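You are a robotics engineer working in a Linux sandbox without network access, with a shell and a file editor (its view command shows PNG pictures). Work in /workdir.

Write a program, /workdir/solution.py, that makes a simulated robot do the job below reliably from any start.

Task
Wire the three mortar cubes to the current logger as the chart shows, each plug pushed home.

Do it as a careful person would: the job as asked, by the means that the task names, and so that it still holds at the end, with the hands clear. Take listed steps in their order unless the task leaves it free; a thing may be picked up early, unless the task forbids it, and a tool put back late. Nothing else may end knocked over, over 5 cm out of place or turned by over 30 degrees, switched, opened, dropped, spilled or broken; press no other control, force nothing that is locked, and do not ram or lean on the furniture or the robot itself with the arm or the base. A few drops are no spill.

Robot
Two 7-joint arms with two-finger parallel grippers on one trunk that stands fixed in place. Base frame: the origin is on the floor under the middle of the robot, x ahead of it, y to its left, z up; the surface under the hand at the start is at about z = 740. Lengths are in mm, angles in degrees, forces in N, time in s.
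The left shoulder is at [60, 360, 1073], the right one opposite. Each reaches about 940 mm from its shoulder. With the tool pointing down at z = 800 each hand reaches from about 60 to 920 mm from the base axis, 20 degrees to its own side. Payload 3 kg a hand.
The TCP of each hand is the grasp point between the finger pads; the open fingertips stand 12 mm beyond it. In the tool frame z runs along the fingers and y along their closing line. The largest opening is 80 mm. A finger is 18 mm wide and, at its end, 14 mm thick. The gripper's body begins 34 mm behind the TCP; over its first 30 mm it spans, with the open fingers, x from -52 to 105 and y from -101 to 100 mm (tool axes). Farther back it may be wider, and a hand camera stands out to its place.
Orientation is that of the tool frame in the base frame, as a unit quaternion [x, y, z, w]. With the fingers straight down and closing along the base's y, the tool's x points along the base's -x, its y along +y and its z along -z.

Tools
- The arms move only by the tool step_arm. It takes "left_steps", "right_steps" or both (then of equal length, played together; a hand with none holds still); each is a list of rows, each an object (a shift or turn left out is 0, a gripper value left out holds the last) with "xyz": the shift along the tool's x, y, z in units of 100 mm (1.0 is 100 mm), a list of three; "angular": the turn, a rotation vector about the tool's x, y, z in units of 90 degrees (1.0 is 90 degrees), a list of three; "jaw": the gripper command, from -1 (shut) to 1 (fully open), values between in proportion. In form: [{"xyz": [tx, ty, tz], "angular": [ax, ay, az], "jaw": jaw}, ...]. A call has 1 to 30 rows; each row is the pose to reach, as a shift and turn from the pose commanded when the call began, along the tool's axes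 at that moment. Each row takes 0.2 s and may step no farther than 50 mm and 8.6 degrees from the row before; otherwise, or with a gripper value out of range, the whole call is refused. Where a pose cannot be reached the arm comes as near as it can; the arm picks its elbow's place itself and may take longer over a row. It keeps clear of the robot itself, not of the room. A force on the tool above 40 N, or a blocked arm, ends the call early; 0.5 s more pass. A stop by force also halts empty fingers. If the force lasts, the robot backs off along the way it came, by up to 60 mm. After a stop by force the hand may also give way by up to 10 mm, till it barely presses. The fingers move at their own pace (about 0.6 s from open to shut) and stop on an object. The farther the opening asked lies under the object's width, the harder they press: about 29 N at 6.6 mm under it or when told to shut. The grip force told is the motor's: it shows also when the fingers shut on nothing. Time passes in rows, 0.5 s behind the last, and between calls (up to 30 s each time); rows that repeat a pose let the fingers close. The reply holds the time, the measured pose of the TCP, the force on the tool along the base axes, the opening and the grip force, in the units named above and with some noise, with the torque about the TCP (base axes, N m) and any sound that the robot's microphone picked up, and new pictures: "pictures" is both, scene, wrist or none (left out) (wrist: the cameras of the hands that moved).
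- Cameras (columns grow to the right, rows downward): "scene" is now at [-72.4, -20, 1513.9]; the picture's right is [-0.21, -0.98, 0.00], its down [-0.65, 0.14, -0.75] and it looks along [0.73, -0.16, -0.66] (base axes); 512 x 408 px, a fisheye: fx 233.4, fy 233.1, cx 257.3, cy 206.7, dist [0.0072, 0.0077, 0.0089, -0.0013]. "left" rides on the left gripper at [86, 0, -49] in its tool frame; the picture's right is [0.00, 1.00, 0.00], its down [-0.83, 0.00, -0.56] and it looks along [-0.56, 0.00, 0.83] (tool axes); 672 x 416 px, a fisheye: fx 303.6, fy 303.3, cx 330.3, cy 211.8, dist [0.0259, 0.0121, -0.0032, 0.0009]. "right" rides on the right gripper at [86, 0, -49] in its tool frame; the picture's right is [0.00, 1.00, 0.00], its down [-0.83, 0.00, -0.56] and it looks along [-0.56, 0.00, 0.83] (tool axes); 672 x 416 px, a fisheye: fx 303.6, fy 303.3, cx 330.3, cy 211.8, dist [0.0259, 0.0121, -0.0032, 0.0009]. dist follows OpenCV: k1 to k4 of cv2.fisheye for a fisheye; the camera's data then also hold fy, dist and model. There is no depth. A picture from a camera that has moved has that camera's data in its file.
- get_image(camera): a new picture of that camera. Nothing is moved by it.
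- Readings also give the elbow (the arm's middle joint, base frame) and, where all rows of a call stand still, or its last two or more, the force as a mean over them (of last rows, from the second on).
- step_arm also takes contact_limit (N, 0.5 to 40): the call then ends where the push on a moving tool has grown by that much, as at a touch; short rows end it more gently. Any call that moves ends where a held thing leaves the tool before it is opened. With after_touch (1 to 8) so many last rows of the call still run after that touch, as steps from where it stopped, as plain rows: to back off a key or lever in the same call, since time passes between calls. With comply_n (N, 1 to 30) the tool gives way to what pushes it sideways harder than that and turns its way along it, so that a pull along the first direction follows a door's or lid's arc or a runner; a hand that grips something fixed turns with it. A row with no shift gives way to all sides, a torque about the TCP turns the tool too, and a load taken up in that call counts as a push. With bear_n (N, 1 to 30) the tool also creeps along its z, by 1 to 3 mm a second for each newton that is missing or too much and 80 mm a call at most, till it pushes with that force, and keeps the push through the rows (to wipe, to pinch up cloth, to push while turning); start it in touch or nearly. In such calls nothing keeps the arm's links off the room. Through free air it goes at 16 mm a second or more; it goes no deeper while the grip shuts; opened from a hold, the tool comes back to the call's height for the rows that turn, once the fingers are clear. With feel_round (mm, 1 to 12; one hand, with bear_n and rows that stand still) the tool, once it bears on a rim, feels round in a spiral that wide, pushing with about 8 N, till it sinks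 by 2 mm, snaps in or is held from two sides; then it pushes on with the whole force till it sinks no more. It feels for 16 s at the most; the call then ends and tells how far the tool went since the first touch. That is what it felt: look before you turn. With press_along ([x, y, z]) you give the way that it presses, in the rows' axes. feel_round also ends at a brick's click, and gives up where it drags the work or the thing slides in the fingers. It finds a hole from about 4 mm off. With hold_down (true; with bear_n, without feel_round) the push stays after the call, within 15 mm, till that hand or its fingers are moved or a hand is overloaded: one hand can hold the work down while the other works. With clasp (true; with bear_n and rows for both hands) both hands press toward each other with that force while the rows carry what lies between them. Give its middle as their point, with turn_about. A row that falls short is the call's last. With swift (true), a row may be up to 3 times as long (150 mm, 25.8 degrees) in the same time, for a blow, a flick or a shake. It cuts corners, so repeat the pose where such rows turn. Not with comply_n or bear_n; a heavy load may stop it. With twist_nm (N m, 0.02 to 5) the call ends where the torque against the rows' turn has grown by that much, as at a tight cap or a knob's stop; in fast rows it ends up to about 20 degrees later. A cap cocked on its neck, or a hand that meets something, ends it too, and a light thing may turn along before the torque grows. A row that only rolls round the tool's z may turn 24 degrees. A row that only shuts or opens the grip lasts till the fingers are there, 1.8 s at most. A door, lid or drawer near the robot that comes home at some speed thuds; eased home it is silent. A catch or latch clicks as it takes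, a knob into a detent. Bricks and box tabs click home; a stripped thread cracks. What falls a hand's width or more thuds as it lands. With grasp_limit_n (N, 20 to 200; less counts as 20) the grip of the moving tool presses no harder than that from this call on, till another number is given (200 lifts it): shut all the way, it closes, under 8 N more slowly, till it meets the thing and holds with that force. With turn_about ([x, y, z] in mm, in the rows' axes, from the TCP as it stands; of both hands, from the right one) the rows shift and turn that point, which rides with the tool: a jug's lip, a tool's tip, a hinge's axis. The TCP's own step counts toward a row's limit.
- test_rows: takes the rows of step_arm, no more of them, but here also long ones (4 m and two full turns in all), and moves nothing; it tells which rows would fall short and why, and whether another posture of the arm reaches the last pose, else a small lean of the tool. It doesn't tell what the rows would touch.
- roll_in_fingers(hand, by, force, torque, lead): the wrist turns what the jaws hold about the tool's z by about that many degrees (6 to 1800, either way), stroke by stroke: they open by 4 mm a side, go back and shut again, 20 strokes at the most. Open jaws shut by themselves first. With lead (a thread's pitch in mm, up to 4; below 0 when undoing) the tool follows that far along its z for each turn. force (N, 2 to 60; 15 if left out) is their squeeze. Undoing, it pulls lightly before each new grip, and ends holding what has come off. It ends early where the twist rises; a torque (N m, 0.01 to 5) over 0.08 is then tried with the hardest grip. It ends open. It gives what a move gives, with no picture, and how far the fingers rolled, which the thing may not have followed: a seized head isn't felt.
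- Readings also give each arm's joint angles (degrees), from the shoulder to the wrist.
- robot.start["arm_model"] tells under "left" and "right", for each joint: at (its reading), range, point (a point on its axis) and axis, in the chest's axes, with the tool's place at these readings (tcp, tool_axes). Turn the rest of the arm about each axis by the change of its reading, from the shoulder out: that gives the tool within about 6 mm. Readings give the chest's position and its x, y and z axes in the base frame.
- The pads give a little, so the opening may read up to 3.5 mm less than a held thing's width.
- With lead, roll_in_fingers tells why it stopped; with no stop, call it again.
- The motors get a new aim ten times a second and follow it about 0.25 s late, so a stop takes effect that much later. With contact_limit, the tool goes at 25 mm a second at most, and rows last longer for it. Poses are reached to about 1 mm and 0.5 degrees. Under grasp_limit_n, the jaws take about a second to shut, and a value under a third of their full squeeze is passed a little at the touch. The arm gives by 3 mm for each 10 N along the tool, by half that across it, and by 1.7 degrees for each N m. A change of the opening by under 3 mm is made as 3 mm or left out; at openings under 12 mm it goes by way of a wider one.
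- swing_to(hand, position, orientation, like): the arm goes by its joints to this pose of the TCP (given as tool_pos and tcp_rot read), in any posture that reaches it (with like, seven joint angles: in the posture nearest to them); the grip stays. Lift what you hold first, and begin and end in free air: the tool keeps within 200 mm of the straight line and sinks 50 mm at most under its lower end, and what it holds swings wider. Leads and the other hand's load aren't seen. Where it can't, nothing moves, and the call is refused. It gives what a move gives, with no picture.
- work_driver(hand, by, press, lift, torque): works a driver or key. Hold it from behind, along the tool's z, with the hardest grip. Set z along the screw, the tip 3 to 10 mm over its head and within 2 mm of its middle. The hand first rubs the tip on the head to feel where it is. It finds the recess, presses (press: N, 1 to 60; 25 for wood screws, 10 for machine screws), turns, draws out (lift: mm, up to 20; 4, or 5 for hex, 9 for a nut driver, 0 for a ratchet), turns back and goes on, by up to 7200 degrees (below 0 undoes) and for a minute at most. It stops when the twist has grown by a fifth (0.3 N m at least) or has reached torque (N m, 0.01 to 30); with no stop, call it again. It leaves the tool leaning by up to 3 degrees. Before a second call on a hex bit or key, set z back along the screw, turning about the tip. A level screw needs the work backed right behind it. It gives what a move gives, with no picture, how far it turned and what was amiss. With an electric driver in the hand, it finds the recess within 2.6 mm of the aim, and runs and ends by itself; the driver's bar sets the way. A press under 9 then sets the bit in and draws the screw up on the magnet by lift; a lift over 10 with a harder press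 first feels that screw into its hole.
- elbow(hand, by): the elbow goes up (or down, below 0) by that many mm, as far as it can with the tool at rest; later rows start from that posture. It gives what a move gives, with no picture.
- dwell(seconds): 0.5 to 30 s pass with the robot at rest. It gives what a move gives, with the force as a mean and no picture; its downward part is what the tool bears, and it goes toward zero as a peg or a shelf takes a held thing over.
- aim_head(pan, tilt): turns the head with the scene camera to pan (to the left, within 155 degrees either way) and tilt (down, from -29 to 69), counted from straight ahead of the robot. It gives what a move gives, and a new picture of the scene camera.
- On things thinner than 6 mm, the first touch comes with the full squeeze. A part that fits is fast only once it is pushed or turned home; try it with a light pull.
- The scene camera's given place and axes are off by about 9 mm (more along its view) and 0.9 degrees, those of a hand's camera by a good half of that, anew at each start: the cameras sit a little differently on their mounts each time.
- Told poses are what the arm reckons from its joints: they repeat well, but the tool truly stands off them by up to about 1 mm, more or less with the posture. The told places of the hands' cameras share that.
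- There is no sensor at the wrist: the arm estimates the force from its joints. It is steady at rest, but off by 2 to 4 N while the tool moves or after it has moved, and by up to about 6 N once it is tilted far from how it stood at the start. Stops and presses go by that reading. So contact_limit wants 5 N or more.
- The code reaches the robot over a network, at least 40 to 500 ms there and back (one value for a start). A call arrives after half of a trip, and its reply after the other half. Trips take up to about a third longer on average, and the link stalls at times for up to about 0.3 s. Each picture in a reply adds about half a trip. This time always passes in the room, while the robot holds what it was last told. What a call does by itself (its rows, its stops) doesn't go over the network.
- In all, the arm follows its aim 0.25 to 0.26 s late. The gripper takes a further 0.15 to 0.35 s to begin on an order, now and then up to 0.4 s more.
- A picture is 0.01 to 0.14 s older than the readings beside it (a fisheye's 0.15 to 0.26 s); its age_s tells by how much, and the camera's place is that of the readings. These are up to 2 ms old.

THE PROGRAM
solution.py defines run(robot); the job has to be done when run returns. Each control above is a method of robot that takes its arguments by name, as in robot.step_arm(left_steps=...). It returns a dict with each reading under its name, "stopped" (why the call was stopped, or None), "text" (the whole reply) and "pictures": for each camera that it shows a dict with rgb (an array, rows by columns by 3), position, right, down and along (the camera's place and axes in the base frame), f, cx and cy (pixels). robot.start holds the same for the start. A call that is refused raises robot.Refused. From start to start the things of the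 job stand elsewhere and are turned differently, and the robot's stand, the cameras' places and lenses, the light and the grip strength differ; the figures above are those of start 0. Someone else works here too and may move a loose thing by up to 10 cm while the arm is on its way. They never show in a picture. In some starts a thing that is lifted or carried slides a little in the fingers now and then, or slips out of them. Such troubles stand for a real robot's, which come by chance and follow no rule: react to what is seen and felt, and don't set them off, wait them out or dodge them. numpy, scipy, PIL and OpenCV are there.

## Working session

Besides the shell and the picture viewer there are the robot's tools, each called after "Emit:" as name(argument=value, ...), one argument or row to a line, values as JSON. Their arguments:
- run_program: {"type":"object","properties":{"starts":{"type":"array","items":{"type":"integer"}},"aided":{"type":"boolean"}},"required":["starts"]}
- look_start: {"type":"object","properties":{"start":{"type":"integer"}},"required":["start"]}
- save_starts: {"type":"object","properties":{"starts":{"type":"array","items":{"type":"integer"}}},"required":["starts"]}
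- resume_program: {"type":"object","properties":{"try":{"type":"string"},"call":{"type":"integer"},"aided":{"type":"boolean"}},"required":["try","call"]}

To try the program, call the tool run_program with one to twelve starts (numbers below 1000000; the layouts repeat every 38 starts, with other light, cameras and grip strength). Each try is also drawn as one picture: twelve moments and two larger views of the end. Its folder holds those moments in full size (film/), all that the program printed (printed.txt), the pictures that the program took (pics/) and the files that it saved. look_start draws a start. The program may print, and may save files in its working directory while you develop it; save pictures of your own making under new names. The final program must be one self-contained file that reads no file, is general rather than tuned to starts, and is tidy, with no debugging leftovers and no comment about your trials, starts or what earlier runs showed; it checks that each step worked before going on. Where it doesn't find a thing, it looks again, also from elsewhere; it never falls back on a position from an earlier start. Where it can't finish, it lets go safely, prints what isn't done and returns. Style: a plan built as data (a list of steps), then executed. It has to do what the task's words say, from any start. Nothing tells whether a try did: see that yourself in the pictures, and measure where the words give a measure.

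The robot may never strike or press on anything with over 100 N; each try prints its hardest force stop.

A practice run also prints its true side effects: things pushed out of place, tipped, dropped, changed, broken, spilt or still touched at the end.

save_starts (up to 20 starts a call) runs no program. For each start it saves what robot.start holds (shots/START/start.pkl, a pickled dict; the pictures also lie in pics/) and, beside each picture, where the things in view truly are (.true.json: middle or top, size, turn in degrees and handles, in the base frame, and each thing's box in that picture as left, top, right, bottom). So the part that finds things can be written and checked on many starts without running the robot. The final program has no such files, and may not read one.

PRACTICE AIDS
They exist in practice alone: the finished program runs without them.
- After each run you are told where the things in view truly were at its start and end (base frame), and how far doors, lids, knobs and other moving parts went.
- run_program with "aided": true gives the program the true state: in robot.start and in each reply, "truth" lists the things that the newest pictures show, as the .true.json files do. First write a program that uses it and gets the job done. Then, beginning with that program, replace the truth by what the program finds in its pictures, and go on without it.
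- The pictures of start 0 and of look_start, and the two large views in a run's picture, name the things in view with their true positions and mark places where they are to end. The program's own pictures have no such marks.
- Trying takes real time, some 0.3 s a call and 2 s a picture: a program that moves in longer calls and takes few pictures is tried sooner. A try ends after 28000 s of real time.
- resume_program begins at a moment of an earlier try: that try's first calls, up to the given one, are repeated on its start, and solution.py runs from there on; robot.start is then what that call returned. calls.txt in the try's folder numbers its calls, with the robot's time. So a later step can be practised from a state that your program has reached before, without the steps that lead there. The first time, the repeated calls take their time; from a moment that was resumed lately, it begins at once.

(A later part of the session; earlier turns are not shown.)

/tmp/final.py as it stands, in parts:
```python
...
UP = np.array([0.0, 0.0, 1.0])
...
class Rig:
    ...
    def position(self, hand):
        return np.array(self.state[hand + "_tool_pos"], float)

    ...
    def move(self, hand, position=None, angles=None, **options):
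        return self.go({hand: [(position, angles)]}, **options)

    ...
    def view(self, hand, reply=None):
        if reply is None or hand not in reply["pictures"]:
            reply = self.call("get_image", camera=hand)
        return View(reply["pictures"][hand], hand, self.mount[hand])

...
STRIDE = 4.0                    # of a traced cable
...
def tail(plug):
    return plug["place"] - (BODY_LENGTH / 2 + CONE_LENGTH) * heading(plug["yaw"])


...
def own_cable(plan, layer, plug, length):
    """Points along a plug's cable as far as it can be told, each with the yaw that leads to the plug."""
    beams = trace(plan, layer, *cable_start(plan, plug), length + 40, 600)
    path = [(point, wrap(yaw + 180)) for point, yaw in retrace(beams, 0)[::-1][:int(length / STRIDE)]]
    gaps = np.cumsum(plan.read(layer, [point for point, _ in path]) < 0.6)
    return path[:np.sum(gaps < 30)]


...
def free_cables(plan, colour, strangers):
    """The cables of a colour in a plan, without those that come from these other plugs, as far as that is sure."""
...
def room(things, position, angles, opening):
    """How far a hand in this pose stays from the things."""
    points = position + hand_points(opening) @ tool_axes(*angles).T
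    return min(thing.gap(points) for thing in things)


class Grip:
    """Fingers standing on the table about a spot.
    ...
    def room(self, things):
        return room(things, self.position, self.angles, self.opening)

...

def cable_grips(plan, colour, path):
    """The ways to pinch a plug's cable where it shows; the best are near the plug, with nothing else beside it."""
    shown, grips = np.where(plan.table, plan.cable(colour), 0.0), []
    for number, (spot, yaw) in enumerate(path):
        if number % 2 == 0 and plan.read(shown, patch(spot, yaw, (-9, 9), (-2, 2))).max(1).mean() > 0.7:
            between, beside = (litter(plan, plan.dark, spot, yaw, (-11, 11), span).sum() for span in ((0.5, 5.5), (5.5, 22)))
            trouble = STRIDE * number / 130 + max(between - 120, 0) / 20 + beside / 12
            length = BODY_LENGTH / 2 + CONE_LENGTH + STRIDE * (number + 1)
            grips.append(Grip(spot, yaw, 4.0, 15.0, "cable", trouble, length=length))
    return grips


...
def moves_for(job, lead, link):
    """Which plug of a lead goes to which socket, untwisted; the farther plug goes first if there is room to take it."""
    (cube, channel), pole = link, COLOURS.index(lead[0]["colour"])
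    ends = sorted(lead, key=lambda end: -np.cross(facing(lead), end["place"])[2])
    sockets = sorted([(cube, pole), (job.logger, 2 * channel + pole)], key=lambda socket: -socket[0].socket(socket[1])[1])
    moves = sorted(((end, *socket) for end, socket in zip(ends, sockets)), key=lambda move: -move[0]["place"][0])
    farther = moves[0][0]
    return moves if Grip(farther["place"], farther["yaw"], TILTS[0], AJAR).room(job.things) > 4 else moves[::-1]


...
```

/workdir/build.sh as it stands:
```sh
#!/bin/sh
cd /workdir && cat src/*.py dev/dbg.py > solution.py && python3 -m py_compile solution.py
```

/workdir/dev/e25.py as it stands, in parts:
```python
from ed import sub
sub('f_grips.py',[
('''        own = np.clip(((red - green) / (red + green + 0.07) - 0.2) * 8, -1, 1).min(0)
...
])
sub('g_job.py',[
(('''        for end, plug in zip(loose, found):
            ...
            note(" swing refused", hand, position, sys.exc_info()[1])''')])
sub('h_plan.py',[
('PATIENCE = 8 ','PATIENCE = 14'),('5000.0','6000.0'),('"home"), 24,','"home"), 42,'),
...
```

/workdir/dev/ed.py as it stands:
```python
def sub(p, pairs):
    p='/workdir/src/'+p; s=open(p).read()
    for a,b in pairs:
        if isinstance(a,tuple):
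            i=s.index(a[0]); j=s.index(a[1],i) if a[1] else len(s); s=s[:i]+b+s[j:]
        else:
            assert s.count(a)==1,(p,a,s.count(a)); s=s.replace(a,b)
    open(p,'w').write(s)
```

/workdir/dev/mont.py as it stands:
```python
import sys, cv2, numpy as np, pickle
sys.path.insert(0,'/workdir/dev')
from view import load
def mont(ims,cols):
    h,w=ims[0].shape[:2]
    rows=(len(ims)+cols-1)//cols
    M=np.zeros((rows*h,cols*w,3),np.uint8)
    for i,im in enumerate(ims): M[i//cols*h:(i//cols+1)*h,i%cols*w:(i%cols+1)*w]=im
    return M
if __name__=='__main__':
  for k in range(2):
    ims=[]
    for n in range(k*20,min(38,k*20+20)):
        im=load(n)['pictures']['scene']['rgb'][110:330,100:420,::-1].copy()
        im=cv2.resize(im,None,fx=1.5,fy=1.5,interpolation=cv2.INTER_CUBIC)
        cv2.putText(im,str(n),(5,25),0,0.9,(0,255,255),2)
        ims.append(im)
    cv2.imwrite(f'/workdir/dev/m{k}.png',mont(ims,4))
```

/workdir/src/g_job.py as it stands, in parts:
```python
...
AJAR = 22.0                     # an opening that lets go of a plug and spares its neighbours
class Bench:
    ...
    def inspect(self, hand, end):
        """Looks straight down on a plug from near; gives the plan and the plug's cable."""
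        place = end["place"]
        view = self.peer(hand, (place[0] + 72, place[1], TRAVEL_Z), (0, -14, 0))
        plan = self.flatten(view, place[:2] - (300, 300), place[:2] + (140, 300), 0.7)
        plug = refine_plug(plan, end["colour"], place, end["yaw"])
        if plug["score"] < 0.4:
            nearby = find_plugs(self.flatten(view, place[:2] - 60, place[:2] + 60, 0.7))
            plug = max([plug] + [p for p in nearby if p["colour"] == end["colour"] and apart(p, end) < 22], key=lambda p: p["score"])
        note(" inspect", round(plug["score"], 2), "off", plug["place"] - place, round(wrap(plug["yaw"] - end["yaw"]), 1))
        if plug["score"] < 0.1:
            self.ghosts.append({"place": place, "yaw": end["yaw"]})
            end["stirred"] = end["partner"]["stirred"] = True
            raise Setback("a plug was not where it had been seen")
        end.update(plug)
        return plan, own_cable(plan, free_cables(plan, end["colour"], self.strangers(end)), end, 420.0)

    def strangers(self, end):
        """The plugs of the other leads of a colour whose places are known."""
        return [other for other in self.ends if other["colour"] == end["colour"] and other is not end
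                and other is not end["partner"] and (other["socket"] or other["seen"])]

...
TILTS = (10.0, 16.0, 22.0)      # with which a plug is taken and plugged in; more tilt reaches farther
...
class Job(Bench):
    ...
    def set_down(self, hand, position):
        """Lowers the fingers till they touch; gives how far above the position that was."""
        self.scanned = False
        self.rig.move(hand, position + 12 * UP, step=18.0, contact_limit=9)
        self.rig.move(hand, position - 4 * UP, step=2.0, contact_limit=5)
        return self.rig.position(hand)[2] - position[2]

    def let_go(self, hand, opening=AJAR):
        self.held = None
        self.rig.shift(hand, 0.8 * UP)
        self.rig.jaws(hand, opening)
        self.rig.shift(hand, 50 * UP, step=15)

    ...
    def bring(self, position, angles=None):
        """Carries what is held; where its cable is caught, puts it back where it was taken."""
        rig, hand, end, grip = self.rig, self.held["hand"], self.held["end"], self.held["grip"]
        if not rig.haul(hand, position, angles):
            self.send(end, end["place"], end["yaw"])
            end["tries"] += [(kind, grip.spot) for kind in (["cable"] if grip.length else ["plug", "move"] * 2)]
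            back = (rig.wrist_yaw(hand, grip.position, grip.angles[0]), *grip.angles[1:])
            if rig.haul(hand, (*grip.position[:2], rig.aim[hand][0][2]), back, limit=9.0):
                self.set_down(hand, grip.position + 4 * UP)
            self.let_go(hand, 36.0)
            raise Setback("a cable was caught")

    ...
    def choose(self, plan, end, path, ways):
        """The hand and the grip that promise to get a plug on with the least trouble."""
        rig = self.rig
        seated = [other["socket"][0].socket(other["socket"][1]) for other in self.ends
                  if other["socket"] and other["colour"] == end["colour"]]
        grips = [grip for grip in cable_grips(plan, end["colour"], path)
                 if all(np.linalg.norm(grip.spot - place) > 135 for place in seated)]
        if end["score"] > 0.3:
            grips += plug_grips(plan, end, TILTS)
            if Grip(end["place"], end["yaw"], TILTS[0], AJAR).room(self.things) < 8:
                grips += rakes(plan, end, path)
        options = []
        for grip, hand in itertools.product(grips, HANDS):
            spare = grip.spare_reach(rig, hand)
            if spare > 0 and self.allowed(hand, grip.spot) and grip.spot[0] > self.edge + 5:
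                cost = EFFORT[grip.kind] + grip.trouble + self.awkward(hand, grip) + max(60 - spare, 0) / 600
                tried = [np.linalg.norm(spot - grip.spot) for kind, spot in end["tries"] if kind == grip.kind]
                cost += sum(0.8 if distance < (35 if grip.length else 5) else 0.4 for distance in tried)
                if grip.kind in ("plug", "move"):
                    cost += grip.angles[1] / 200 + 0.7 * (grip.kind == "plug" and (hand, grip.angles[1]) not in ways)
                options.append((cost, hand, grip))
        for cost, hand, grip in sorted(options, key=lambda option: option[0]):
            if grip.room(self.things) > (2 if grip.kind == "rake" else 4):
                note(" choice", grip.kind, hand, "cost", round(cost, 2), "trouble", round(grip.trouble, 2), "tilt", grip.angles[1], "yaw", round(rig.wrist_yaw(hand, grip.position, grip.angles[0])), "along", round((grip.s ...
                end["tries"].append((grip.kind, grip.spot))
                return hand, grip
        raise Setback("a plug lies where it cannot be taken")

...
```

View /workdir/runs/030_start130/mine.png

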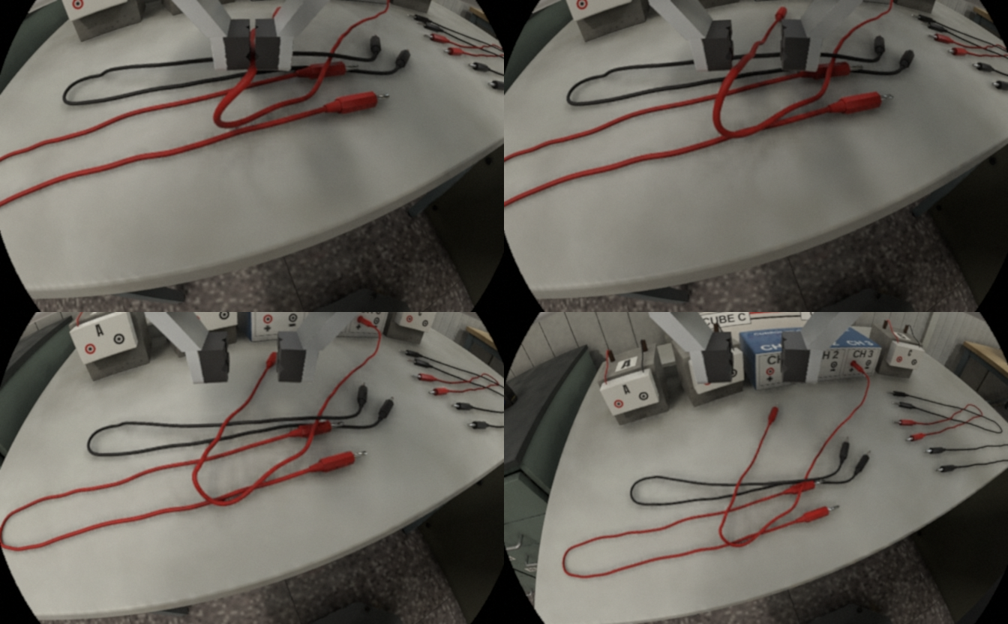

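```bash
cd /workdir; cat runs/030_start130/solution.py | tail -30; cp -r src old/src_030pre; cd dev; cat > e31.py <<'EOF'
from ed import sub
sub('g_job.py',[
('''    def let_go(self, hand, opening=AJAR):
''','''    def come_down(self, hand, position):
        """Lowers a held plug onto the table; a cable stays higher, so that it will fall clear of the fingers."""
        drop = min((self.held["grip"].length - 40.0) / 2, 46.0)
        if drop > 10:
            self.rig.move(hand, position + drop * UP, step=18.0, contact_limit=9)
        else:
            self.set_down(hand, position + 4 * UP)

    def let_go(self, hand, opening=AJAR):
'''),
('''back, limit=9.0):
                self.set_down(hand, grip.position + 4 * UP)
''','''back, limit=9.0):
                self.come_down(hand, grip.position)
'''),
('''        self.set_down(hand, grip.position + 4 * UP)
        self.let_go(hand)
''','''        self.come_down(hand, grip.position)
        self.let_go(hand, 36.0 if self.held["grip"].length > 60 else AJAR)
'''),
('''        grips = [grip for grip in cable_grips(plan, end["colour"], path)
                 if all(np.linalg.norm(grip.spot - place) > 135 for place in seated)]
''','''        grips = cable_grips(plan, end["colour"], path)
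        if end["seen"]:
            wide = min(self.plans, key=lambda half: abs(half.view.position[1] - end["place"][1]))
            grips += cable_grips(wide, end["colour"], self.cable_of(wide, end), 3.5)
        grips = [grip for grip in grips if all(np.linalg.norm(grip.spot - place) > 135 for place in seated)]
'''),
('grip.spot[0] > self.edge + 5:','grip.spot[0] > self.edge + (5 if grip.length else -4):'),
('''        return plan, own_cable(plan, free_cables(plan, end["colour"], self.strangers(end)), end, 420.0)
''','''        return plan, self.cable_of(plan, end)

    def cable_of(self, plan, end):
        return own_cable(plan, free_cables(plan, end["colour"], self.strangers(end)), end, 420.0)
'''),
])
sub('f_grips.py',[
('def cable_grips(plan, colour, path):','def cable_grips(plan, colour, path, doubt=0.0):'),
('trouble = STRIDE * number / 130 + max','trouble = doubt + STRIDE * number / 130 + max'),
])
sub('h_plan.py',[
(('    """Which plug of a lead goes','    (cube, channel)'),'''    """Which plug of a lead goes to which socket, untwisted.

    The farther plug goes first, unless there is no room to take it or the other one lies at the table's edge."""
'''),
('''    farther = moves[0][0]
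    return moves if Grip(farther["place"], farther["yaw"], TILTS[0], AJAR).room(job.things) > 4 else moves[::-1]
''','''    farther, nearer = moves[0][0], moves[1][0]
    cramped = Grip(farther["place"], farther["yaw"], TILTS[0], AJAR).room(job.things) < 4
    return moves[::-1] if cramped or tail(nearer)[0] < job.edge + 10 else moves
'''),
])
EOF
python3 e31.py; cd ..; python3 dev/strip.py /tmp/final.py; ./build.sh; cat dev/insp.py
```

```text
import numpy as np
from PIL import Image
from scipy.spatial.transform import Rotation
def run(robot):
    ims=[]; hand="left" if robot.start["left_gripper_width"]<10 else "right"; A=Rotation.from_quat(robot.start[hand+"_tcp_rot"]).as_matrix()
    def shot(r=None):
        ims.append(robot.get_image(camera=hand)["pictures"][hand]["rgb"][::-1,::-1])
    def step(rows): return robot.step_arm(pictures="none",**{hand+"_steps":rows})
    def by(v,n): step([{"xyz":(np.array(v)@A*min(k,n)/n/100).tolist()} for k in range(1,n+2)])
    by((0,0,797-robot.start[hand+"_tool_pos"][2]),5); shot()
    step([{"jaw":w/40-1} for w in (5,8,11,14,17,22) for _ in range(2)]+[{"jaw":22/40-1}]*2); shot()
    by((0,0,50),3); shot()
    by((0,0,100),3); shot()
    Image.fromarray(np.vstack([np.hstack(ims[:2]),np.hstack(ims[2:])])).resize((1008,624)).save("mine.png")
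never used run
1957 lines; longest 137
# replays near looks: python3 insp.py RUN:CALL:END ...
from lib import *
ims=[]; cache={}
for arg in sys.argv[1:]:
    run,c,j=arg.split(':'); run=run.replace('_','_start'); c=int(c); j=int(j)
    if run not in cache: cache={run:Run(run)}
    R=cache[run]; a=[x for x in R.audit if x['call']<=c][-1]; T=R.things(c)
    E=[dict(e,socket=e['socket'] and (T[e['socket'][0]],e['socket'][1])) for e in a['ends']]; e=E[j]
    while not R.L[c][2].get('pictures'): c+=1
    v=R.views(c+1)[0]; place=e['place']
    plan=Plan(v,place[:2]-(300,300),place[:2]+(140,300),[h for t in T for h in t.hulls()],0.7)
    f=refine_plug(plan,e['colour'],place,e['yaw']); print(arg,c+1,f); e.update(f)
    S=[o for k,o in enumerate(E) if k not in (j,j^1) and o['colour']==e['colour'] and (o['socket'] or o['seen'])]
    layer=free_cables(plan,e['colour'],S); path=own_cable(plan,layer,e,420.)
    im=np.ascontiguousarray(np.clip(plan.rgb*200/np.percentile(plan.rgb,80),0,255).astype(np.uint8)); im[~plan.table]//=2
    pt=lambda q:tuple(int(t) for t in plan.cells(q)[::-1])
    for q,_ in path[::2]: cv2.circle(im,pt(q),1,(0,255,0),-1)
    for g in cable_grips(plan,e['colour'],path): cv2.circle(im,pt(g.spot),5,(0,0,255) if g.room(T)>4 else (255,0,255),1)
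    rk=rakes(plan,e,path); print(' rakes',len(rk),'best room',max([g.room(T) for g in rk] or [None]))
    for g in rk: cv2.drawMarker(im,pt(g.spot),(0,255,255) if g.room(T)>2 else (255,128,0),0,6)
    ims.append(im[::-1,::-1])
out(mont(ims,2))
```

```bash
cd /workdir/dev; python3 - <<'EOF'
from ed import sub
sub('g_job.py',[('''        self.let_go(hand, 36.0 if self.held["grip"].length > 60 else AJAR)
''','''        self.let_go(hand)
''')])
EOF
cd ..; ./build.sh; head -c 1500 runs/027_start130/calls.txt; ls runs/027_start130/ | head -30; ls runs/027_start130/pics | head; nproc; df -h . | tail -1; for r in runs/0*; do echo $r $(stat -c %y $r/printed.txt | cut -c6-16); done | awk '{split($1,a,"_"); n[a[1]]++; t[a[1]]=$2" "$3} END{for(k in n) print k,n[k],t[k]}' | sort
```

```text
1 1.8 s swing_to
2 3.6 s swing_to
3 4.5 s step_arm
4 6.8 s step_arm
5 9.0 s step_arm
6 11.0 s step_arm
7 13.8 s step_arm
8 16.2 s step_arm
9 20.5 s step_arm
10 22.5 s swing_to
11 25.9 s step_arm
12 29.4 s swing_to
13 31.7 s swing_to
14 32.6 s step_arm
15 36.4 s swing_to
16 38.2 s step_arm
17 40.2 s step_arm
18 44.4 s step_arm
19 46.9 s step_arm
20 49.0 s step_arm
21 49.8 s step_arm
22 52.6 s step_arm
23 54.1 s step_arm
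24 55.5 s step_arm
25 56.4 s step_arm
26 58.3 s swing_to
27 60.6 s swing_to
28 61.5 s step_arm
29 65.1 s swing_to
30 66.8 s step_arm
31 70.6 s step_arm
32 75.0 s step_arm
33 77.5 s step_arm
34 79.8 s step_arm
35 80.6 s step_arm
36 84.0 s step_arm
37 89.8 s step_arm
38 94.0 s step_arm
39 94.9 s step_arm
40 97.9 s step_arm
41 102.4 s step_arm
42 104.2 s step_arm
43 115.0 s step_arm
44 116.7 s step_arm
45 118.2 s step_arm
46 120.0 s step_arm
47 122.5 s step_arm
48 125.2 s step_arm
49 126.3 s step_arm
50 127.3 s step_arm
51 128.2 s step_arm
52 129.8 s swing_to
53 132.7 s swing_to
54 134.9 s step_arm
55 138.6 s swing_to
56 140.6 s step_arm
57 142.9 s step_arm
58 147.2 s step_arm
59 149.7 s step_arm
60 151.9 s step_arm
61 152.7 s step_arm
62 155.3 s step_arm
63 161.2 s step_arm
64 169.0 s step_arm
65 174.3 s step_arm
66 176.9 s step_arm
67 177.7 s step_arm
68 181.0 s step_arm
69 182.4 s step_arm
70 183.5 s step_arm
71 184.5 s step_arm
72 186.6 s swing_to
73 188.9 s swing_to
74 190.3 s step_arm
75 192.8 s step_arm
76 196.8 s step_arm
77 201.1 s step_arm
78 207.0 s swiaudit.pkl
calls.txt
film
film.png
held_130.pkl
held_169.pkl
held_216.pkl
held_295.pkl
held_324.pkl
held_376.pkl
held_41.pkl
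held_410.pkl
held_458.pkl
held_490.pkl
held_512.pkl
held_557.pkl
log.stream
notes.txt
pics
printed.txt
solution.py
000_left.json
000_left.png
000_right.json
000_right.png
000_scene.json
000_scene.png
003_left.json
003_left.png
003_right.json
003_right.png
2
/dev/vda        252G   21G   61G  26% /
runs/003 1 12-31 00:27
runs/004 6 12-31 00:32
runs/005 1 12-31 00:35
runs/006 2 12-31 00:41
runs/007 5 12-31 00:46
runs/008 12 12-31 00:59
runs/009 4 12-31 01:08
runs/010 6 12-31 02:17
runs/011 6 12-31 03:38
runs/012 1 12-31 04:03
runs/013 6 12-31 04:20
runs/014 3 12-31 06:21
runs/015 1 12-31 06:26
runs/016 10 12-31 07:23
runs/017 10 12-31 10:16
runs/018 4 12-31 11:24
runs/019 3 12-31 11:34
runs/020 1 12-31 12:15
runs/021 1 12-31 15:03
runs/022 1 12-31 15:22
runs/023 12 12-31 16:37
runs/024 12 12-31 18:20
runs/025 4 12-31 19:44
runs/026 12 12-31 20:31
runs/027 12 12-31 23:16
runs/028 1 01-01 02:20
runs/029 1 01-01 02:28
runs/030 1 01-01 02:30
```

```bash
cd /workdir/dev; cat lib.py; cat verdict.py
```

```text
import glob, pickle, sys, time, os
for f in sorted(glob.glob('/workdir/src/*.py')):
    exec(compile(open(f).read(), f, 'exec'))
np.set_printoptions(precision=1, suppress=True, linewidth=170)
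sys.path.insert(0,'/workdir/dev')
from mont import mont
def logviews(run):
    L = pickle.load(open(f'/workdir/runs/{run}/log.pkl','rb'))
    return [View(p, h) for n,kw,r in L for h,p in r.get('pictures',{}).items() if h!='scene']
def out(im, name='m0'): cv2.imwrite(f'/workdir/dev/{name}.png', np.clip(im,0,255).astype(np.uint8)[...,::-1] if im.ndim==3 else np.clip(im,0,255).astype(np.uint8))
def load(run):
    p=f'/workdir/runs/{run}/'
    if os.path.exists(p+'log.pkl'): return pickle.load(open(p+'log.pkl','rb'))
    f=open(p+'log.stream','rb'); L=[]
    try:
        while True: L.append(pickle.load(f))
    except Exception: pass
    return L
def note(*a): pass
import json
class Run:
    """views and things of a run, from its log or its pics"""
    def __init__(s, run):
        s.run=run; s.L=load(run); s.mount,s.audit=pickle.load(open(f'/workdir/runs/{run}/audit.pkl','rb'))
    def things(s, call):
        a=[x for x in s.audit if x['call']<=call][-1]; T=[]
        for d in a['things']:
            t=Thing.__new__(Thing); vars(t).update(d); T.append(t)
        return T
    def views(s, call):
        return [View(p,h,s.mount[h]) for h,p in s.L[call-1][2]['pictures'].items()]
    def plans(s, call):
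        T=s.things(call); x=T[0].middle[0]
        return [Plan(v,(x-390,v.position[1]-330),(x+40,v.position[1]+330),[h for t in T for h in t.hulls()]) for v in s.views(call)]
# from the last truths of aided runs: depth of each plug against the others of its thing
from lib import *
for run in sys.argv[1:]:
    R=Run(run); T0=R.things(R.audit[0]['call']); T=R.things(10**6)
    plugs={}
    for n,kw,r in R.L[-14:]:
        for t in r.get('truth') or []:
            if 'plug' in t['name']:
                c=np.array(t['centre'])
                k=min(((np.linalg.norm(th.socket(i)-6*heading(th.yaw)-c),j,i) for j,th in enumerate(T) for i in range(len(th.offsets))))
                if k[0]<20: plugs[k[1:]]=(c,t['name'][0])
    s=''
    for j,th in enumerate(T):
        d=[ (plugs[j,i][0]-th.socket(i))@heading(th.yaw) if (j,i) in plugs else np.nan for i in range(len(th.offsets))]
        ok=all(plugs[j,i][1]=='rb'[i%2] for i in range(len(th.offsets)) if (j,i) in plugs)
        s+=f" {th.name[-1] if j else 'L'}{np.array(d)}{'' if ok else 'COLOUR'} mv{np.linalg.norm(th.middle-T0[j].middle):.0f}/{th.yaw-T0[j].yaw:.0f}"
    print(run,s)
```

Emit:
run_program(
  starts=[161,199,156,168,173,194],
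)

```text
start 161: the program ran to its end; ended at 1757 s after 667 calls; force stops 3, the hardest at 40 N; side effects: none; picture: runs/031_start161/film.png
truly, at the start (base frame, mm): red lead middle [510.0, 295.0, 742.0]; red plug middle [421.0, 122.0, 746.0], turned -21.0 degrees; red plug middle [459.0, 110.0, 746.0], turned -23.0 degrees; black lead middle [644.0, 281.0, 743.0]; black plug middle [528.0, 135.0, 746.0], turned -40.0 degrees; black plug middle [559.0, 109.0, 746.0], turned -41.0 degrees; red lead middle [615.0, 265.0, 743.0]; red plug middle [636.0, 74.0, 746.0], turned 12.0 degrees; red plug middle [675.0, 80.0, 746.0], turned 13.0 degrees; black lead middle [335.0, -94.0, 625.0]; black plug middle [409.0, -3.0, 746.0], turned -44.0 degrees; black plug middle [427.0, -31.0, 746.0], turned -59.0 degrees; red lead middle [435.0, -246.0, 742.0]; red plug middle [495.0, -62.0, 746.0], turned -25.0 degrees; red plug middle [531.0, -79.0, 746.0], turned -27.0 degrees; black lead middle [632.0, -221.0, 742.0]
truly, at the end (base frame, mm): red lead middle [596.0, 213.0, 766.0]; red plug middle [705.0, -2.0, 780.0], turned 86.0 degrees; red plug middle [705.0, 347.0, 800.0], turned -106.0 degrees; black lead middle [586.0, 132.0, 764.0]; black plug middle [705.0, -46.0, 780.0], turned 86.0 degrees; black plug middle [705.0, 303.0, 800.0], turned -90.0 degrees; red lead middle [549.0, 45.0, 754.0]; red plug middle [705.0, -96.0, 780.0], turned -94.0 degrees; red plug middle [704.0, 220.0, 800.0], turned 93.0 degrees; black lead middle [538.0, -116.0, 755.0]; black plug middle [705.0, 48.0, 780.0], turned -90.0 degrees; black plug middle [705.0, -282.0, 800.0], turned -90.0 degrees; red lead middle [537.0, -76.0, 756.0]; red plug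 middle [705.0, 92.0, 780.0], turned 81.0 degrees; red plug middle [704.0, -238.0, 800.0], turned -88.0 degrees; black lead middle [585.0, 12.0, 760.0]
all six leads are plugged home

start 199: the program ran to its end; ended at 2147 s after 854 calls; force stops 2, the hardest at 45 N; side effects: none; picture: runs/031_start199/film.png
truly, at the start (base frame, mm): red lead middle [510.0, 294.0, 742.0]; red plug middle [421.0, 121.0, 746.0], turned -21.0 degrees; red plug middle [459.0, 110.0, 746.0], turned -23.0 degrees; black lead middle [644.0, 281.0, 743.0]; black plug middle [528.0, 135.0, 746.0], turned -40.0 degrees; black plug middle [559.0, 109.0, 746.0], turned -41.0 degrees; red lead middle [615.0, 265.0, 743.0]; red plug middle [636.0, 73.0, 746.0], turned 12.0 degrees; red plug middle [675.0, 80.0, 746.0], turned 13.0 degrees; black lead middle [335.0, -94.0, 625.0]; black plug middle [409.0, -3.0, 746.0], turned -44.0 degrees; black plug middle [426.0, -31.0, 746.0], turned -59.0 degrees; red lead middle [435.0, -246.0, 742.0]; red plug middle [495.0, -62.0, 746.0], turned -25.0 degrees; red plug middle [531.0, -79.0, 746.0], turned -27.0 degrees; black lead middle [632.0, -221.0, 742.0]
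truly, at the end (base frame, mm): red lead middle [547.0, 178.0, 776.0]; red plug middle [693.0, -8.0, 780.0], turned -33.0 degrees; red plug middle [705.0, 347.0, 800.0], turned -126.0 degrees; black lead middle [575.0, 134.0, 765.0]; black plug middle [693.0, -52.0, 780.0], turned 75.0 degrees; black plug middle [705.0, 303.0, 800.0], turned -82.0 degrees; red lead middle [548.0, 77.0, 760.0]; red plug middle [693.0, -102.0, 780.0], turned 105.0 degrees; red plug middle [688.0, 180.0, 800.0], turned -72.0 degrees; black lead middle [548.0, -91.0, 761.0]; black plug middle [693.0, 42.0, 780.0], turned -89.0 degrees; black plug middle [705.0, -280.0, 800.0], turned -90.0 degrees; red lead middle [540.0, -63.0, 759.0]; red plug middle [693.0, 86.0, 780.0], turned 81.0 degrees; red plug middle [705.0, -236.0, 800.0], turned -84.0 degrees; black lead middle [630.0, 26.0, 763.0]
all six leads are plugged home

start 156: the program ran to its end; ended at 1927 s after 681 calls; force stops 0; side effects: none; picture: runs/031_start156/film.png
truly, at the start (base frame, mm): red lead middle [398.0, 285.0, 669.0]; red plug middle [492.0, 171.0, 746.0], turned 37.0 degrees; red plug middle [518.0, 199.0, 746.0], turned 51.0 degrees; black lead middle [590.0, 346.0, 744.0]; black plug middle [572.0, 161.0, 746.0], turned 10.0 degrees; black plug middle [609.0, 151.0, 746.0], turned 8.0 degrees; red lead middle [631.0, 307.0, 743.0]; red plug middle [690.0, 124.0, 746.0], turned 24.0 degrees; red plug middle [728.0, 139.0, 746.0], turned 25.0 degrees; black lead middle [383.0, -40.0, 630.0]; black plug middle [463.0, 45.0, 748.0], turned 119.0 degrees; black plug middle [484.0, 21.0, 746.0], turned 138.0 degrees; red lead middle [691.0, -122.0, 744.0]; red plug middle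 [593.0, 34.0, 746.0], turned 23.0 degrees; red plug middle [629.0, 50.0, 746.0], turned 25.0 degrees; black lead middle [644.0, -224.0, 742.0]
truly, at the end (base frame, mm): red lead middle [616.0, 222.0, 754.0]; red plug middle [754.0, 41.0, 780.0], turned 75.0 degrees; red plug middle [755.0, 386.0, 800.0], turned 90.0 degrees; black lead middle [596.0, 139.0, 760.0]; black plug middle [752.0, -3.0, 780.0], turned -145.0 degrees; black plug middle [755.0, 342.0, 800.0], turned -92.0 degrees; red lead middle [610.0, 170.0, 764.0]; red plug middle [753.0, -53.0, 780.0], turned -93.0 degrees; red plug middle [749.0, 272.0, 800.0], turned 95.0 degrees; black lead middle [584.0, 76.0, 755.0]; black plug middle [753.0, 228.0, 800.0], turned 94.0 degrees; black plug middle [753.0, -97.0, 780.0], turned 89.0 degrees; red lead middle [620.0, -36.0, 762.0]; red plug middle [755.0, -193.0, 800.0], turned -89.0 degrees; red plug middle [755.0, 135.0, 780.0], turned 84.0 degrees; black lead middle [587.0, -85.0, 761.0]
all six leads are plugged home

start 168: the program ran to its end; ended at 2767 s after 1008 calls; force stops 2, the hardest at 40 N; side effects: none; picture: runs/031_start168/film.png
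truly, at the start (base frame, mm): red lead middle [410.0, 352.0, 742.0]; red plug middle [393.0, 160.0, 746.0], turned 1.0 degrees; red plug middle [433.0, 160.0, 746.0], turned 178.0 degrees; black lead middle [465.0, 255.0, 743.0]; black plug middle [447.0, 62.0, 746.0], turned 36.0 degrees; black plug middle [481.0, 82.0, 746.0], turned 40.0 degrees; red lead middle [552.0, 246.0, 743.0]; red plug middle [589.0, 56.0, 746.0], turned 17.0 degrees; red plug middle [627.0, 68.0, 746.0], turned 17.0 degrees; black lead middle [367.0, -272.0, 742.0]; black plug middle [385.0, -79.0, 746.0], turned -11.0 degrees; black plug middle [424.0, -87.0, 746.0], turned -11.0 degrees; red lead middle [480.0, -261.0, 743.0]; red plug middle [461.0, -67.0, 746.0], turned 1.0 degrees; red plug middle [500.0, -73.0, 746.0], turned -15.0 degrees; black lead middle [482.0, -296.0, 743.0]
truly, at the end (base frame, mm): red lead middle [494.0, 228.0, 759.0]; red plug middle [655.0, 43.0, 780.0], turned 94.0 degrees; red plug middle [655.0, 410.0, 800.0], turned 90.0 degrees; black lead middle [500.0, 190.0, 760.0]; black plug middle [655.0, -1.0, 780.0], turned 92.0 degrees; black plug middle [655.0, 366.0, 800.0], turned -92.0 degrees; red lead middle [501.0, 154.0, 757.0]; red plug middle [655.0, -51.0, 780.0], turned 114.0 degrees; red plug middle [655.0, 277.0, 800.0], turned 108.0 degrees; black lead middle [487.0, 70.0, 759.0]; black plug middle [655.0, 233.0, 800.0], turned -88.0 degrees; black plug middle [655.0, -95.0, 780.0], turned -84.0 degrees; red lead middle [485.0, -28.0, 755.0]; red plug middle [655.0, 137.0, 780.0], turned 88.0 degrees; red plug middle [652.0, -179.0, 800.0], turned -93.0 degrees; black lead middle [487.0, -53.0, 758.0]
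not done: plug a black lead into cube B (a place was out of reach)

start 173: the program ran to its end; ended at 1482 s after 498 calls; force stops 1, the hardest at 44 N; side effects: none; picture: runs/031_start173/film.png
truly, at the start (base frame, mm): red lead middle [294.0, 217.0, 662.0]; red plug middle [389.0, 110.0, 746.0], turned 39.0 degrees; red plug middle [413.0, 139.0, 746.0], turned 53.0 degrees; black lead middle [431.0, 222.0, 742.0]; black plug middle [460.0, 31.0, 746.0], turned 15.0 degrees; black plug middle [499.0, 41.0, 746.0], turned 15.0 degrees; red lead middle [497.0, 278.0, 742.0]; red plug middle [558.0, 94.0, 746.0], turned 25.0 degrees; red plug middle [594.0, 111.0, 746.0], turned 25.0 degrees; black lead middle [391.0, -237.0, 742.0]; black plug middle [389.0, -44.0, 746.0], turned -5.0 degrees; black plug middle [429.0, -48.0, 746.0], turned -5.0 degrees; red lead middle [515.0, -270.0, 742.0]; red plug middle [467.0, -83.0, 746.0], turned 9.0 degrees; red plug middle [506.0, -77.0, 746.0], turned 9.0 degrees; black lead middle [613.0, -292.0, 742.0]
truly, at the end (base frame, mm): red lead middle [531.0, 201.0, 757.0]; red plug middle [655.0, -12.0, 780.0], turned -45.0 degrees; red plug middle [655.0, 375.0, 800.0], turned 90.0 degrees; black lead middle [506.0, 134.0, 758.0]; black plug middle [655.0, -56.0, 780.0], turned -122.0 degrees; black plug middle [655.0, 331.0, 800.0], turned 95.0 degrees; red lead middle [492.0, 78.0, 755.0]; red plug middle [655.0, -106.0, 780.0], turned -133.0 degrees; red plug middle [655.0, 224.0, 800.0], turned -157.0 degrees; black lead middle [491.0, -18.0, 759.0]; black plug middle [655.0, 180.0, 800.0], turned 64.0 degrees; black plug middle [655.0, -150.0, 780.0], turned -78.0 degrees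; red lead middle [492.0, -89.0, 760.0]; red plug middle [655.0, 82.0, 780.0], turned -90.0 degrees; red plug middle [653.0, -231.0, 800.0], turned -96.0 degrees; black lead middle [491.0, -103.0, 759.0]
all six leads are plugged home

start 194: the program ran to its end; ended at 2940 s after 1037 calls; force stops 0; side effects: none; picture: runs/031_start194/film.png
truly, at the start (base frame, mm): red lead middle [398.0, 285.0, 669.0]; red plug middle [492.0, 171.0, 746.0], turned 37.0 degrees; red plug middle [518.0, 199.0, 746.0], turned 51.0 degrees; black lead middle [590.0, 346.0, 744.0]; black plug middle [572.0, 161.0, 746.0], turned 10.0 degrees; black plug middle [609.0, 151.0, 746.0], turned 8.0 degrees; red lead middle [631.0, 307.0, 743.0]; red plug middle [690.0, 124.0, 746.0], turned 24.0 degrees; red plug middle [728.0, 139.0, 746.0], turned 25.0 degrees; black lead middle [383.0, -40.0, 630.0]; black plug middle [463.0, 45.0, 748.0], turned 119.0 degrees; black plug middle [484.0, 21.0, 746.0], turned 138.0 degrees; red lead middle [691.0, -122.0, 744.0]; red plug middle [593.0, 34.0, 746.0], turned 23.0 degrees; red plug middle [629.0, 50.0, 746.0], turned 25.0 degrees; black lead middle [644.0, -224.0, 742.0]
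truly, at the end (base frame, mm): red lead middle [602.0, 250.0, 756.0]; red plug middle [731.0, 69.0, 780.0], turned -100.0 degrees; red plug middle [755.0, 385.0, 800.0], turned 90.0 degrees; black lead middle [629.0, 225.0, 770.0]; black plug middle [755.0, 341.0, 800.0], turned -91.0 degrees; black plug middle [722.0, 26.0, 780.0], turned -102.0 degrees; red lead middle [597.0, 189.0, 763.0]; red plug middle [712.0, -23.0, 780.0], turned -102.0 degrees; red plug middle [746.0, 266.0, 800.0], turned 98.0 degrees; black lead middle [556.0, 107.0, 757.0]; black plug middle [752.0, 222.0, 800.0], turned 97.0 degrees; black plug middle [701.0, -66.0, 780.0], turned 77.0 degrees; red lead middle [617.0, -5.0, 756.0]; red plug middle [752.0, 161.0, 780.0], turned -102.0 degrees; red plug middle [755.0, -193.0, 800.0], turned 90.0 degrees; black lead middle [603.0, -26.0, 756.0]
all six leads are plugged home
```

```bash
cd /workdir/dev; cat sum.py; for s in 168; do tail -120 ../runs/031_start$s/notes.txt | cut -c1-200; done
```

```text
# one line for each attempt at a plug: python3 sum.py RUN...
import sys,re
for run in sys.argv[1:]:
    print('==',run); line=''
    for l in open(f'/workdir/runs/{run}/notes.txt'):
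        w=l.split()
        if not w: continue
        if w[0]=='plug':
            m=re.match(r'plug (\w+) (\d+) \[\s*(\S+)\s+(\S+)\s*\] (\S+) seen (\w+) -> (.*) (\d) t (\S+) call (\d+)',l)
            if line: print(line)
            line=f"{float(m[9]):.0f}s c{m[10]} {m[1][0]}{m[2]}>{'L' if 'log' in m[7] else m[7][-1]}{m[8]} ({float(m[3]):.0f},{float(m[4]):.0f},{m[5]}){'' if m[6]=='True' else ' UNSEEN'}"
        elif w[0]=='choice': line+=f" {w[1]}/{w[2][0]} {w[6]}"
        elif w[0]=='touch' and not 9<float(w[-1])<11.7: line+=f" touch{w[1]} w{w[-1]}"
        elif w[0]=='lay': line+=' lay'
        elif w[0]=='held': line+=f' h{float(w[1]):.0f}/{float(w[2]):.0f}'
        elif w[0]=='sought': line+=' seek'
        elif w[0]=='check': line+=''
        elif w[0]=='tug': line+='.'
        elif w[0]=='feel': line+=' F'+re.search(r'\[\s*(-?\d+)',l)[1]+('!' if 'snap' in l else '')
        elif w[0]=='shove': line+=' S'+re.search(r'\[\s*(-?\d+)',l)[1]+('!' if 'snap True' in l else '')+('' if 'backed True' in l else 'u')
        elif w[0]=='latch': line+=' L'+('!' if 'snap True' in l else '')
        elif w[0]=='refound': line+=' r'
        elif w[0]=='SETBACK': line+=' <'+' '.join(w[1:-2])[:38]+'>'
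    print(line)
  label cube B 0.76 0.7 was -0.3
 refound cube B [661.8 254.8 800. ] 0.7 moved [ 0. -1.  0.] looks 1 set()
  check cube B 0 [0.] 0.79 1 home True call 864
  check cube B 1 [0.3] 0.71 1 home False call 864
 shove width 1.5 went [ 2.1 -0.1 -1.1] of 165 snap False backed True call 869
  latch [ 6.  -0.3 -0.6] [ 0.5 -2.8  1.5] [-29.8   0.4   0.9] snap False None
  latch [ 6.4 -0.4  0.4] [ 1.9 -4.7  1.9] [-29.7   0.2   1.8] snap False None
  label cube B 0.79 0.7 was 0.7
 refound cube B [661.3 254.8 800. ] 0.7 moved [-0.5 -0.   0. ] looks 1 set()
  label cube B 0.75 0.7 was 0.7
 refound cube B [662.8 254.8 800. ] 0.7 moved [1.5 0.  0. ] looks 1 set()
  check cube B 0 [0.6] 0.78 1 home True call 876
  check cube B 1 [0.6] 0.67 1 home False call 876
 shove width 1.2 went [ 1.9 -0.6 -1. ] of 165 snap False backed True call 881
  latch [ 5.6  0.1 -1.3] [ 0.1 -2.7 -0.9] [-29.2  -0.4   2. ] snap False None
  latch [ 5.5  0.3 -0.2] [ 0.9 -4.9 -1.3] [-27.7  -0.5  -0.9] snap False None
  label cube B 0.74 0.7 was 0.7
 refound cube B [662.8 255.3 800. ] 0.7 moved [-0.   0.5  0. ] looks 1 set()
  label cube B 0.76 0.7 was 0.7
 refound cube B [661.8 254.8 800. ] 0.7 moved [-1.  -0.5  0. ] looks 1 set()
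  check cube B 0 [0.] 0.77 1 home True call 888
  check cube B 1 [-0.] 0.68 1 home False call 888
 shove width 1.5 went [ 2.3 -0.1 -1. ] of 165 snap False backed True call 893
  latch [ 6.3 -0.5 -0.9] [ 0.6 -3.5  1. ] [-27.8   0.    0.7] snap False None
  latch [ 6.8 -0.2 -0. ] [ 0.8 -6.2  1.7] [-28.6   0.3   1.2] snap False None
  label cube B 0.74 0.7 was 0.7
 refound cube B [662.3 255.3 800. ] 0.7 moved [0.5 0.5 0. ] looks 1 set()
  label cube B 0.77 0.7 was 0.7
 refound cube B [661.7 254.8 800. ] 0.7 moved [-0.5 -0.5  0. ] looks 1 set()
  check cube B 0 [-0.] 0.77 1 home True call 900
  check cube B 1 [0.9] 0.71 1 home False call 900
 shove width 1.5 went [ 2.4  0.1 -1.2] of 165 snap False backed True call 905
  latch [ 6.4  0.8 -0.9] [ 0.2 -3.  -0.5] [-30.4  -1.    2.4] snap False None
  latch [6.4 0.9 0.6] [-0.  -5.  -1.5] [-27.2   1.2   0.3] snap False None
  label cube B 0.73 -0.3 was 0.7
 refound cube B [663.3 255.8 800. ] -0.3 moved [1.5 1.  0. ] looks 1 set()
  label cube B 0.74 0.7 was -0.3
 refound cube B [662.7 254.9 800. ] 0.7 moved [-0.5 -0.9  0. ] looks 1 set()
  check cube B 0 [0.9] 0.78 1 home True call 912
  check cube B 1 [1.5] 0.69 1 home False call 912
 shove width 1.2 went [ 2.1 -0.6 -1.1] of 165 snap False backed True call 917
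  latch [ 5.8 -0.1 -0.8] [ 0.7 -2.5  0. ] [-30.    0.6   2.5] snap False None
  latch [ 6.  -0.2 -0.3] [ 1.4 -4.7 -0.6] [-30.5   0.8   1.3] snap False None
  label cube B 0.75 0.7 was 0.7
 refound cube B [661.7 254.9 800. ] 0.7 moved [-1. -0.  0.] looks 1 set()
  label cube B 0.76 0.7 was 0.7
 refound cube B [661.7 254.9 800. ] 0.7 moved [0. 0. 0.] looks 1 set()
  check cube B 0 [0.3] 0.79 1 home True call 924
  check cube B 1 [0.] 0.68 1 home False call 924
 shove width 1.9 went [ 2.2  0.2 -1.1] of 165 snap False backed True call 929
  latch [ 6.5  0.8 -0.8] [ 0.5 -3.1  0. ] [-30.6   0.5   1.9] snap False None
  latch [6.8 0.8 0.7] [-0.5 -5.6  0.8] [-27.7  -0.1   0.6] snap False None
  label cube B 0.75 -0.3 was 0.7
 refound cube B [661.7 255.8 800. ] -0.3 moved [-0.  1.  0.] looks 1 set()
  label cube B 0.76 0.7 was -0.3
 refound cube B [662.2 254.9 800. ] 0.7 moved [ 0.5 -1.   0. ] looks 1 set()
  check cube B 0 [0.3] 0.78 1 home True call 936
  check cube B 1 [0.9] 0.72 1 home False call 936
 shove width 1.2 went [ 2.1 -0.3 -1.2] of 165 snap False backed True call 941
  latch [ 5.9  0.5 -0.9] [-0.2 -2.5 -0.5] [-27.2  -0.7   2. ] snap False None
  latch [ 6.1  0.7 -0. ] [ 0.6 -5.1 -0.6] [-28.7  -1.7   1.1] snap False None
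  label cube B 0.77 0.7 was 0.7
 refound cube B [661.7 254.8 800. ] 0.7 moved [-0.5 -0.   0. ] looks 1 set()
  label cube B 0.76 0.7 was 0.7
 refound cube B [661.7 254.8 800. ] 0.7 moved [0. 0. 0.] looks 1 set()
  check cube B 0 [-0.3] 0.78 1 home True call 948
  check cube B 1 [0.6] 0.71 1 home False call 948
 shove width 1.9 went [ 2.2 -0.  -0.6] of 165 snap False backed True call 953
  latch [ 6.8  0.3 -0.6] [-1.  -4.2  1.6] [-28.5  -0.5   2. ] snap False None
  latch [7.  0.5 1.4] [-0.7 -5.8  2. ] [-28.5  -0.3   0.3] snap False None
  label cube B 0.77 -0.3 was 0.7
 refound cube B [661.2 255.8 800. ] -0.3 moved [-0.5  1.   0. ] looks 1 set()
  label cube B 0.75 0.7 was -0.3
 refound cube B [662.2 254.9 800. ] 0.7 moved [ 1.  -0.9  0. ] looks 1 set()
  check cube B 0 [0.6] 0.77 1 home True call 960
  check cube B 1 [1.2] 0.7 1 home False call 960
 shove width 1.2 went [ 2.1 -0.2 -1.2] of 165 snap False backed True call 965
  latch [ 5.7 -0.2 -1.1] [ 0.3 -2.2  0.5] [-28.7   2.1   1.1] snap False None
  latch [ 6.2  0.1 -0.4] [ 0.6 -3.7  0. ] [-30.9  -0.1   1.7] snap False None
  label cube B 0.77 0.7 was 0.7
 refound cube B [661.7 254.9 800. ] 0.7 moved [-0.5 -0.   0. ] looks 1 set()
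  label cube B 0.76 0.7 was 0.7
 refound cube B [661.7 254.9 800. ] 0.7 moved [0. 0. 0.] looks 1 set()
  check cube B 0 [0.] 0.78 1 home True call 972
  check cube B 1 [0.6] 0.69 1 home False call 972
 shove width 2.0 went [ 2.2 -0.  -0.6] of 165 snap False backed True call 977
  latch [ 6.9  0.8 -0.2] [-0.2 -2.7  0.1] [-30.2  -1.    1.2] snap False None
  latch [6.8 0.6 1.3] [-0.3 -3.6  0.6] [-29.9   0.8   0. ] snap False None
  label cube B 0.76 0.7 was 0.7
 refound cube B [662.2 254.9 800. ] 0.7 moved [0.5 0.  0. ] looks 1 set()
  label cube B 0.73 0.7 was 0.7
 refound cube B [662.7 254.9 800. ] 0.7 moved [0.5 0.  0. ] looks 1 set()
  check cube B 0 [0.6] 0.77 1 home True call 984
  check cube B 1 [0.9] 0.69 1 home False call 984
 shove width 1.2 went [ 1.9  0.1 -0.6] of 165 snap False backed True call 989
  latch [ 5.1 -0.2 -1.3] [ 0.1 -1.1 -0.9] [-31.1   0.    1.3] snap False None
  latch [ 5.4  0.1 -0.3] [-0.6 -2.7 -0.7] [-28.2   0.8   0.7] snap False None
  label cube B 0.75 0.7 was 0.7
 refound cube B [661.7 254.9 800. ] 0.7 moved [-1. -0.  0.] looks 1 set()
 refound the logger [660.5  22.2 780. ] 0.2 moved [0.1 0.4 0. ] looks 1 {0, 1, 2, 3, 4, 5}
  check the logger 0 [-0.] 0.8 1 home True call 996
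  check the logger 2 [-0.6] 0.82 1 home True call 996
  check the logger 4 [-0.] 0.78 1 home True call 996
  check the logger 1 [0.9] 0.83 1 home True call 996
  check the logger 3 [0.] 0.86 1 home True call 996
  check the logger 5 [0.6] 0.81 1 home True call 996
  label cube A 0.75 0.5 was 0.5
 refound cube A [662.3 387.3 800. ] 0.5 moved [ 0.  -0.5  0. ] looks 1 set()
  check cube A 0 [0.] 0.82 1 home True call 997
  check cube A 1 [0.3] 0.73 1 home True call 997
  label cube B 0.75 -0.3 was 0.7
 refound cube B [662.7 255.8 800. ] -0.3 moved [1. 1. 0.] looks 1 set()
  check cube B 0 [0.9] 0.77 1 home True call 998
  check cube B 1 [-0.] 0.68 1 home False call 998
  label cube C 0.72 -11.7 was -11.7
 refound cube C [ 656.3 -202.1  800. ] -11.7 moved [ 1.  -0.2  0. ] looks 1 set()
  check cube C 0 [1.7] 0.77 1 home True call 1002
  check cube C 1 [1.2] 0.69 1 home True call 1002
end t 2760.4
maxrss MB 498
```

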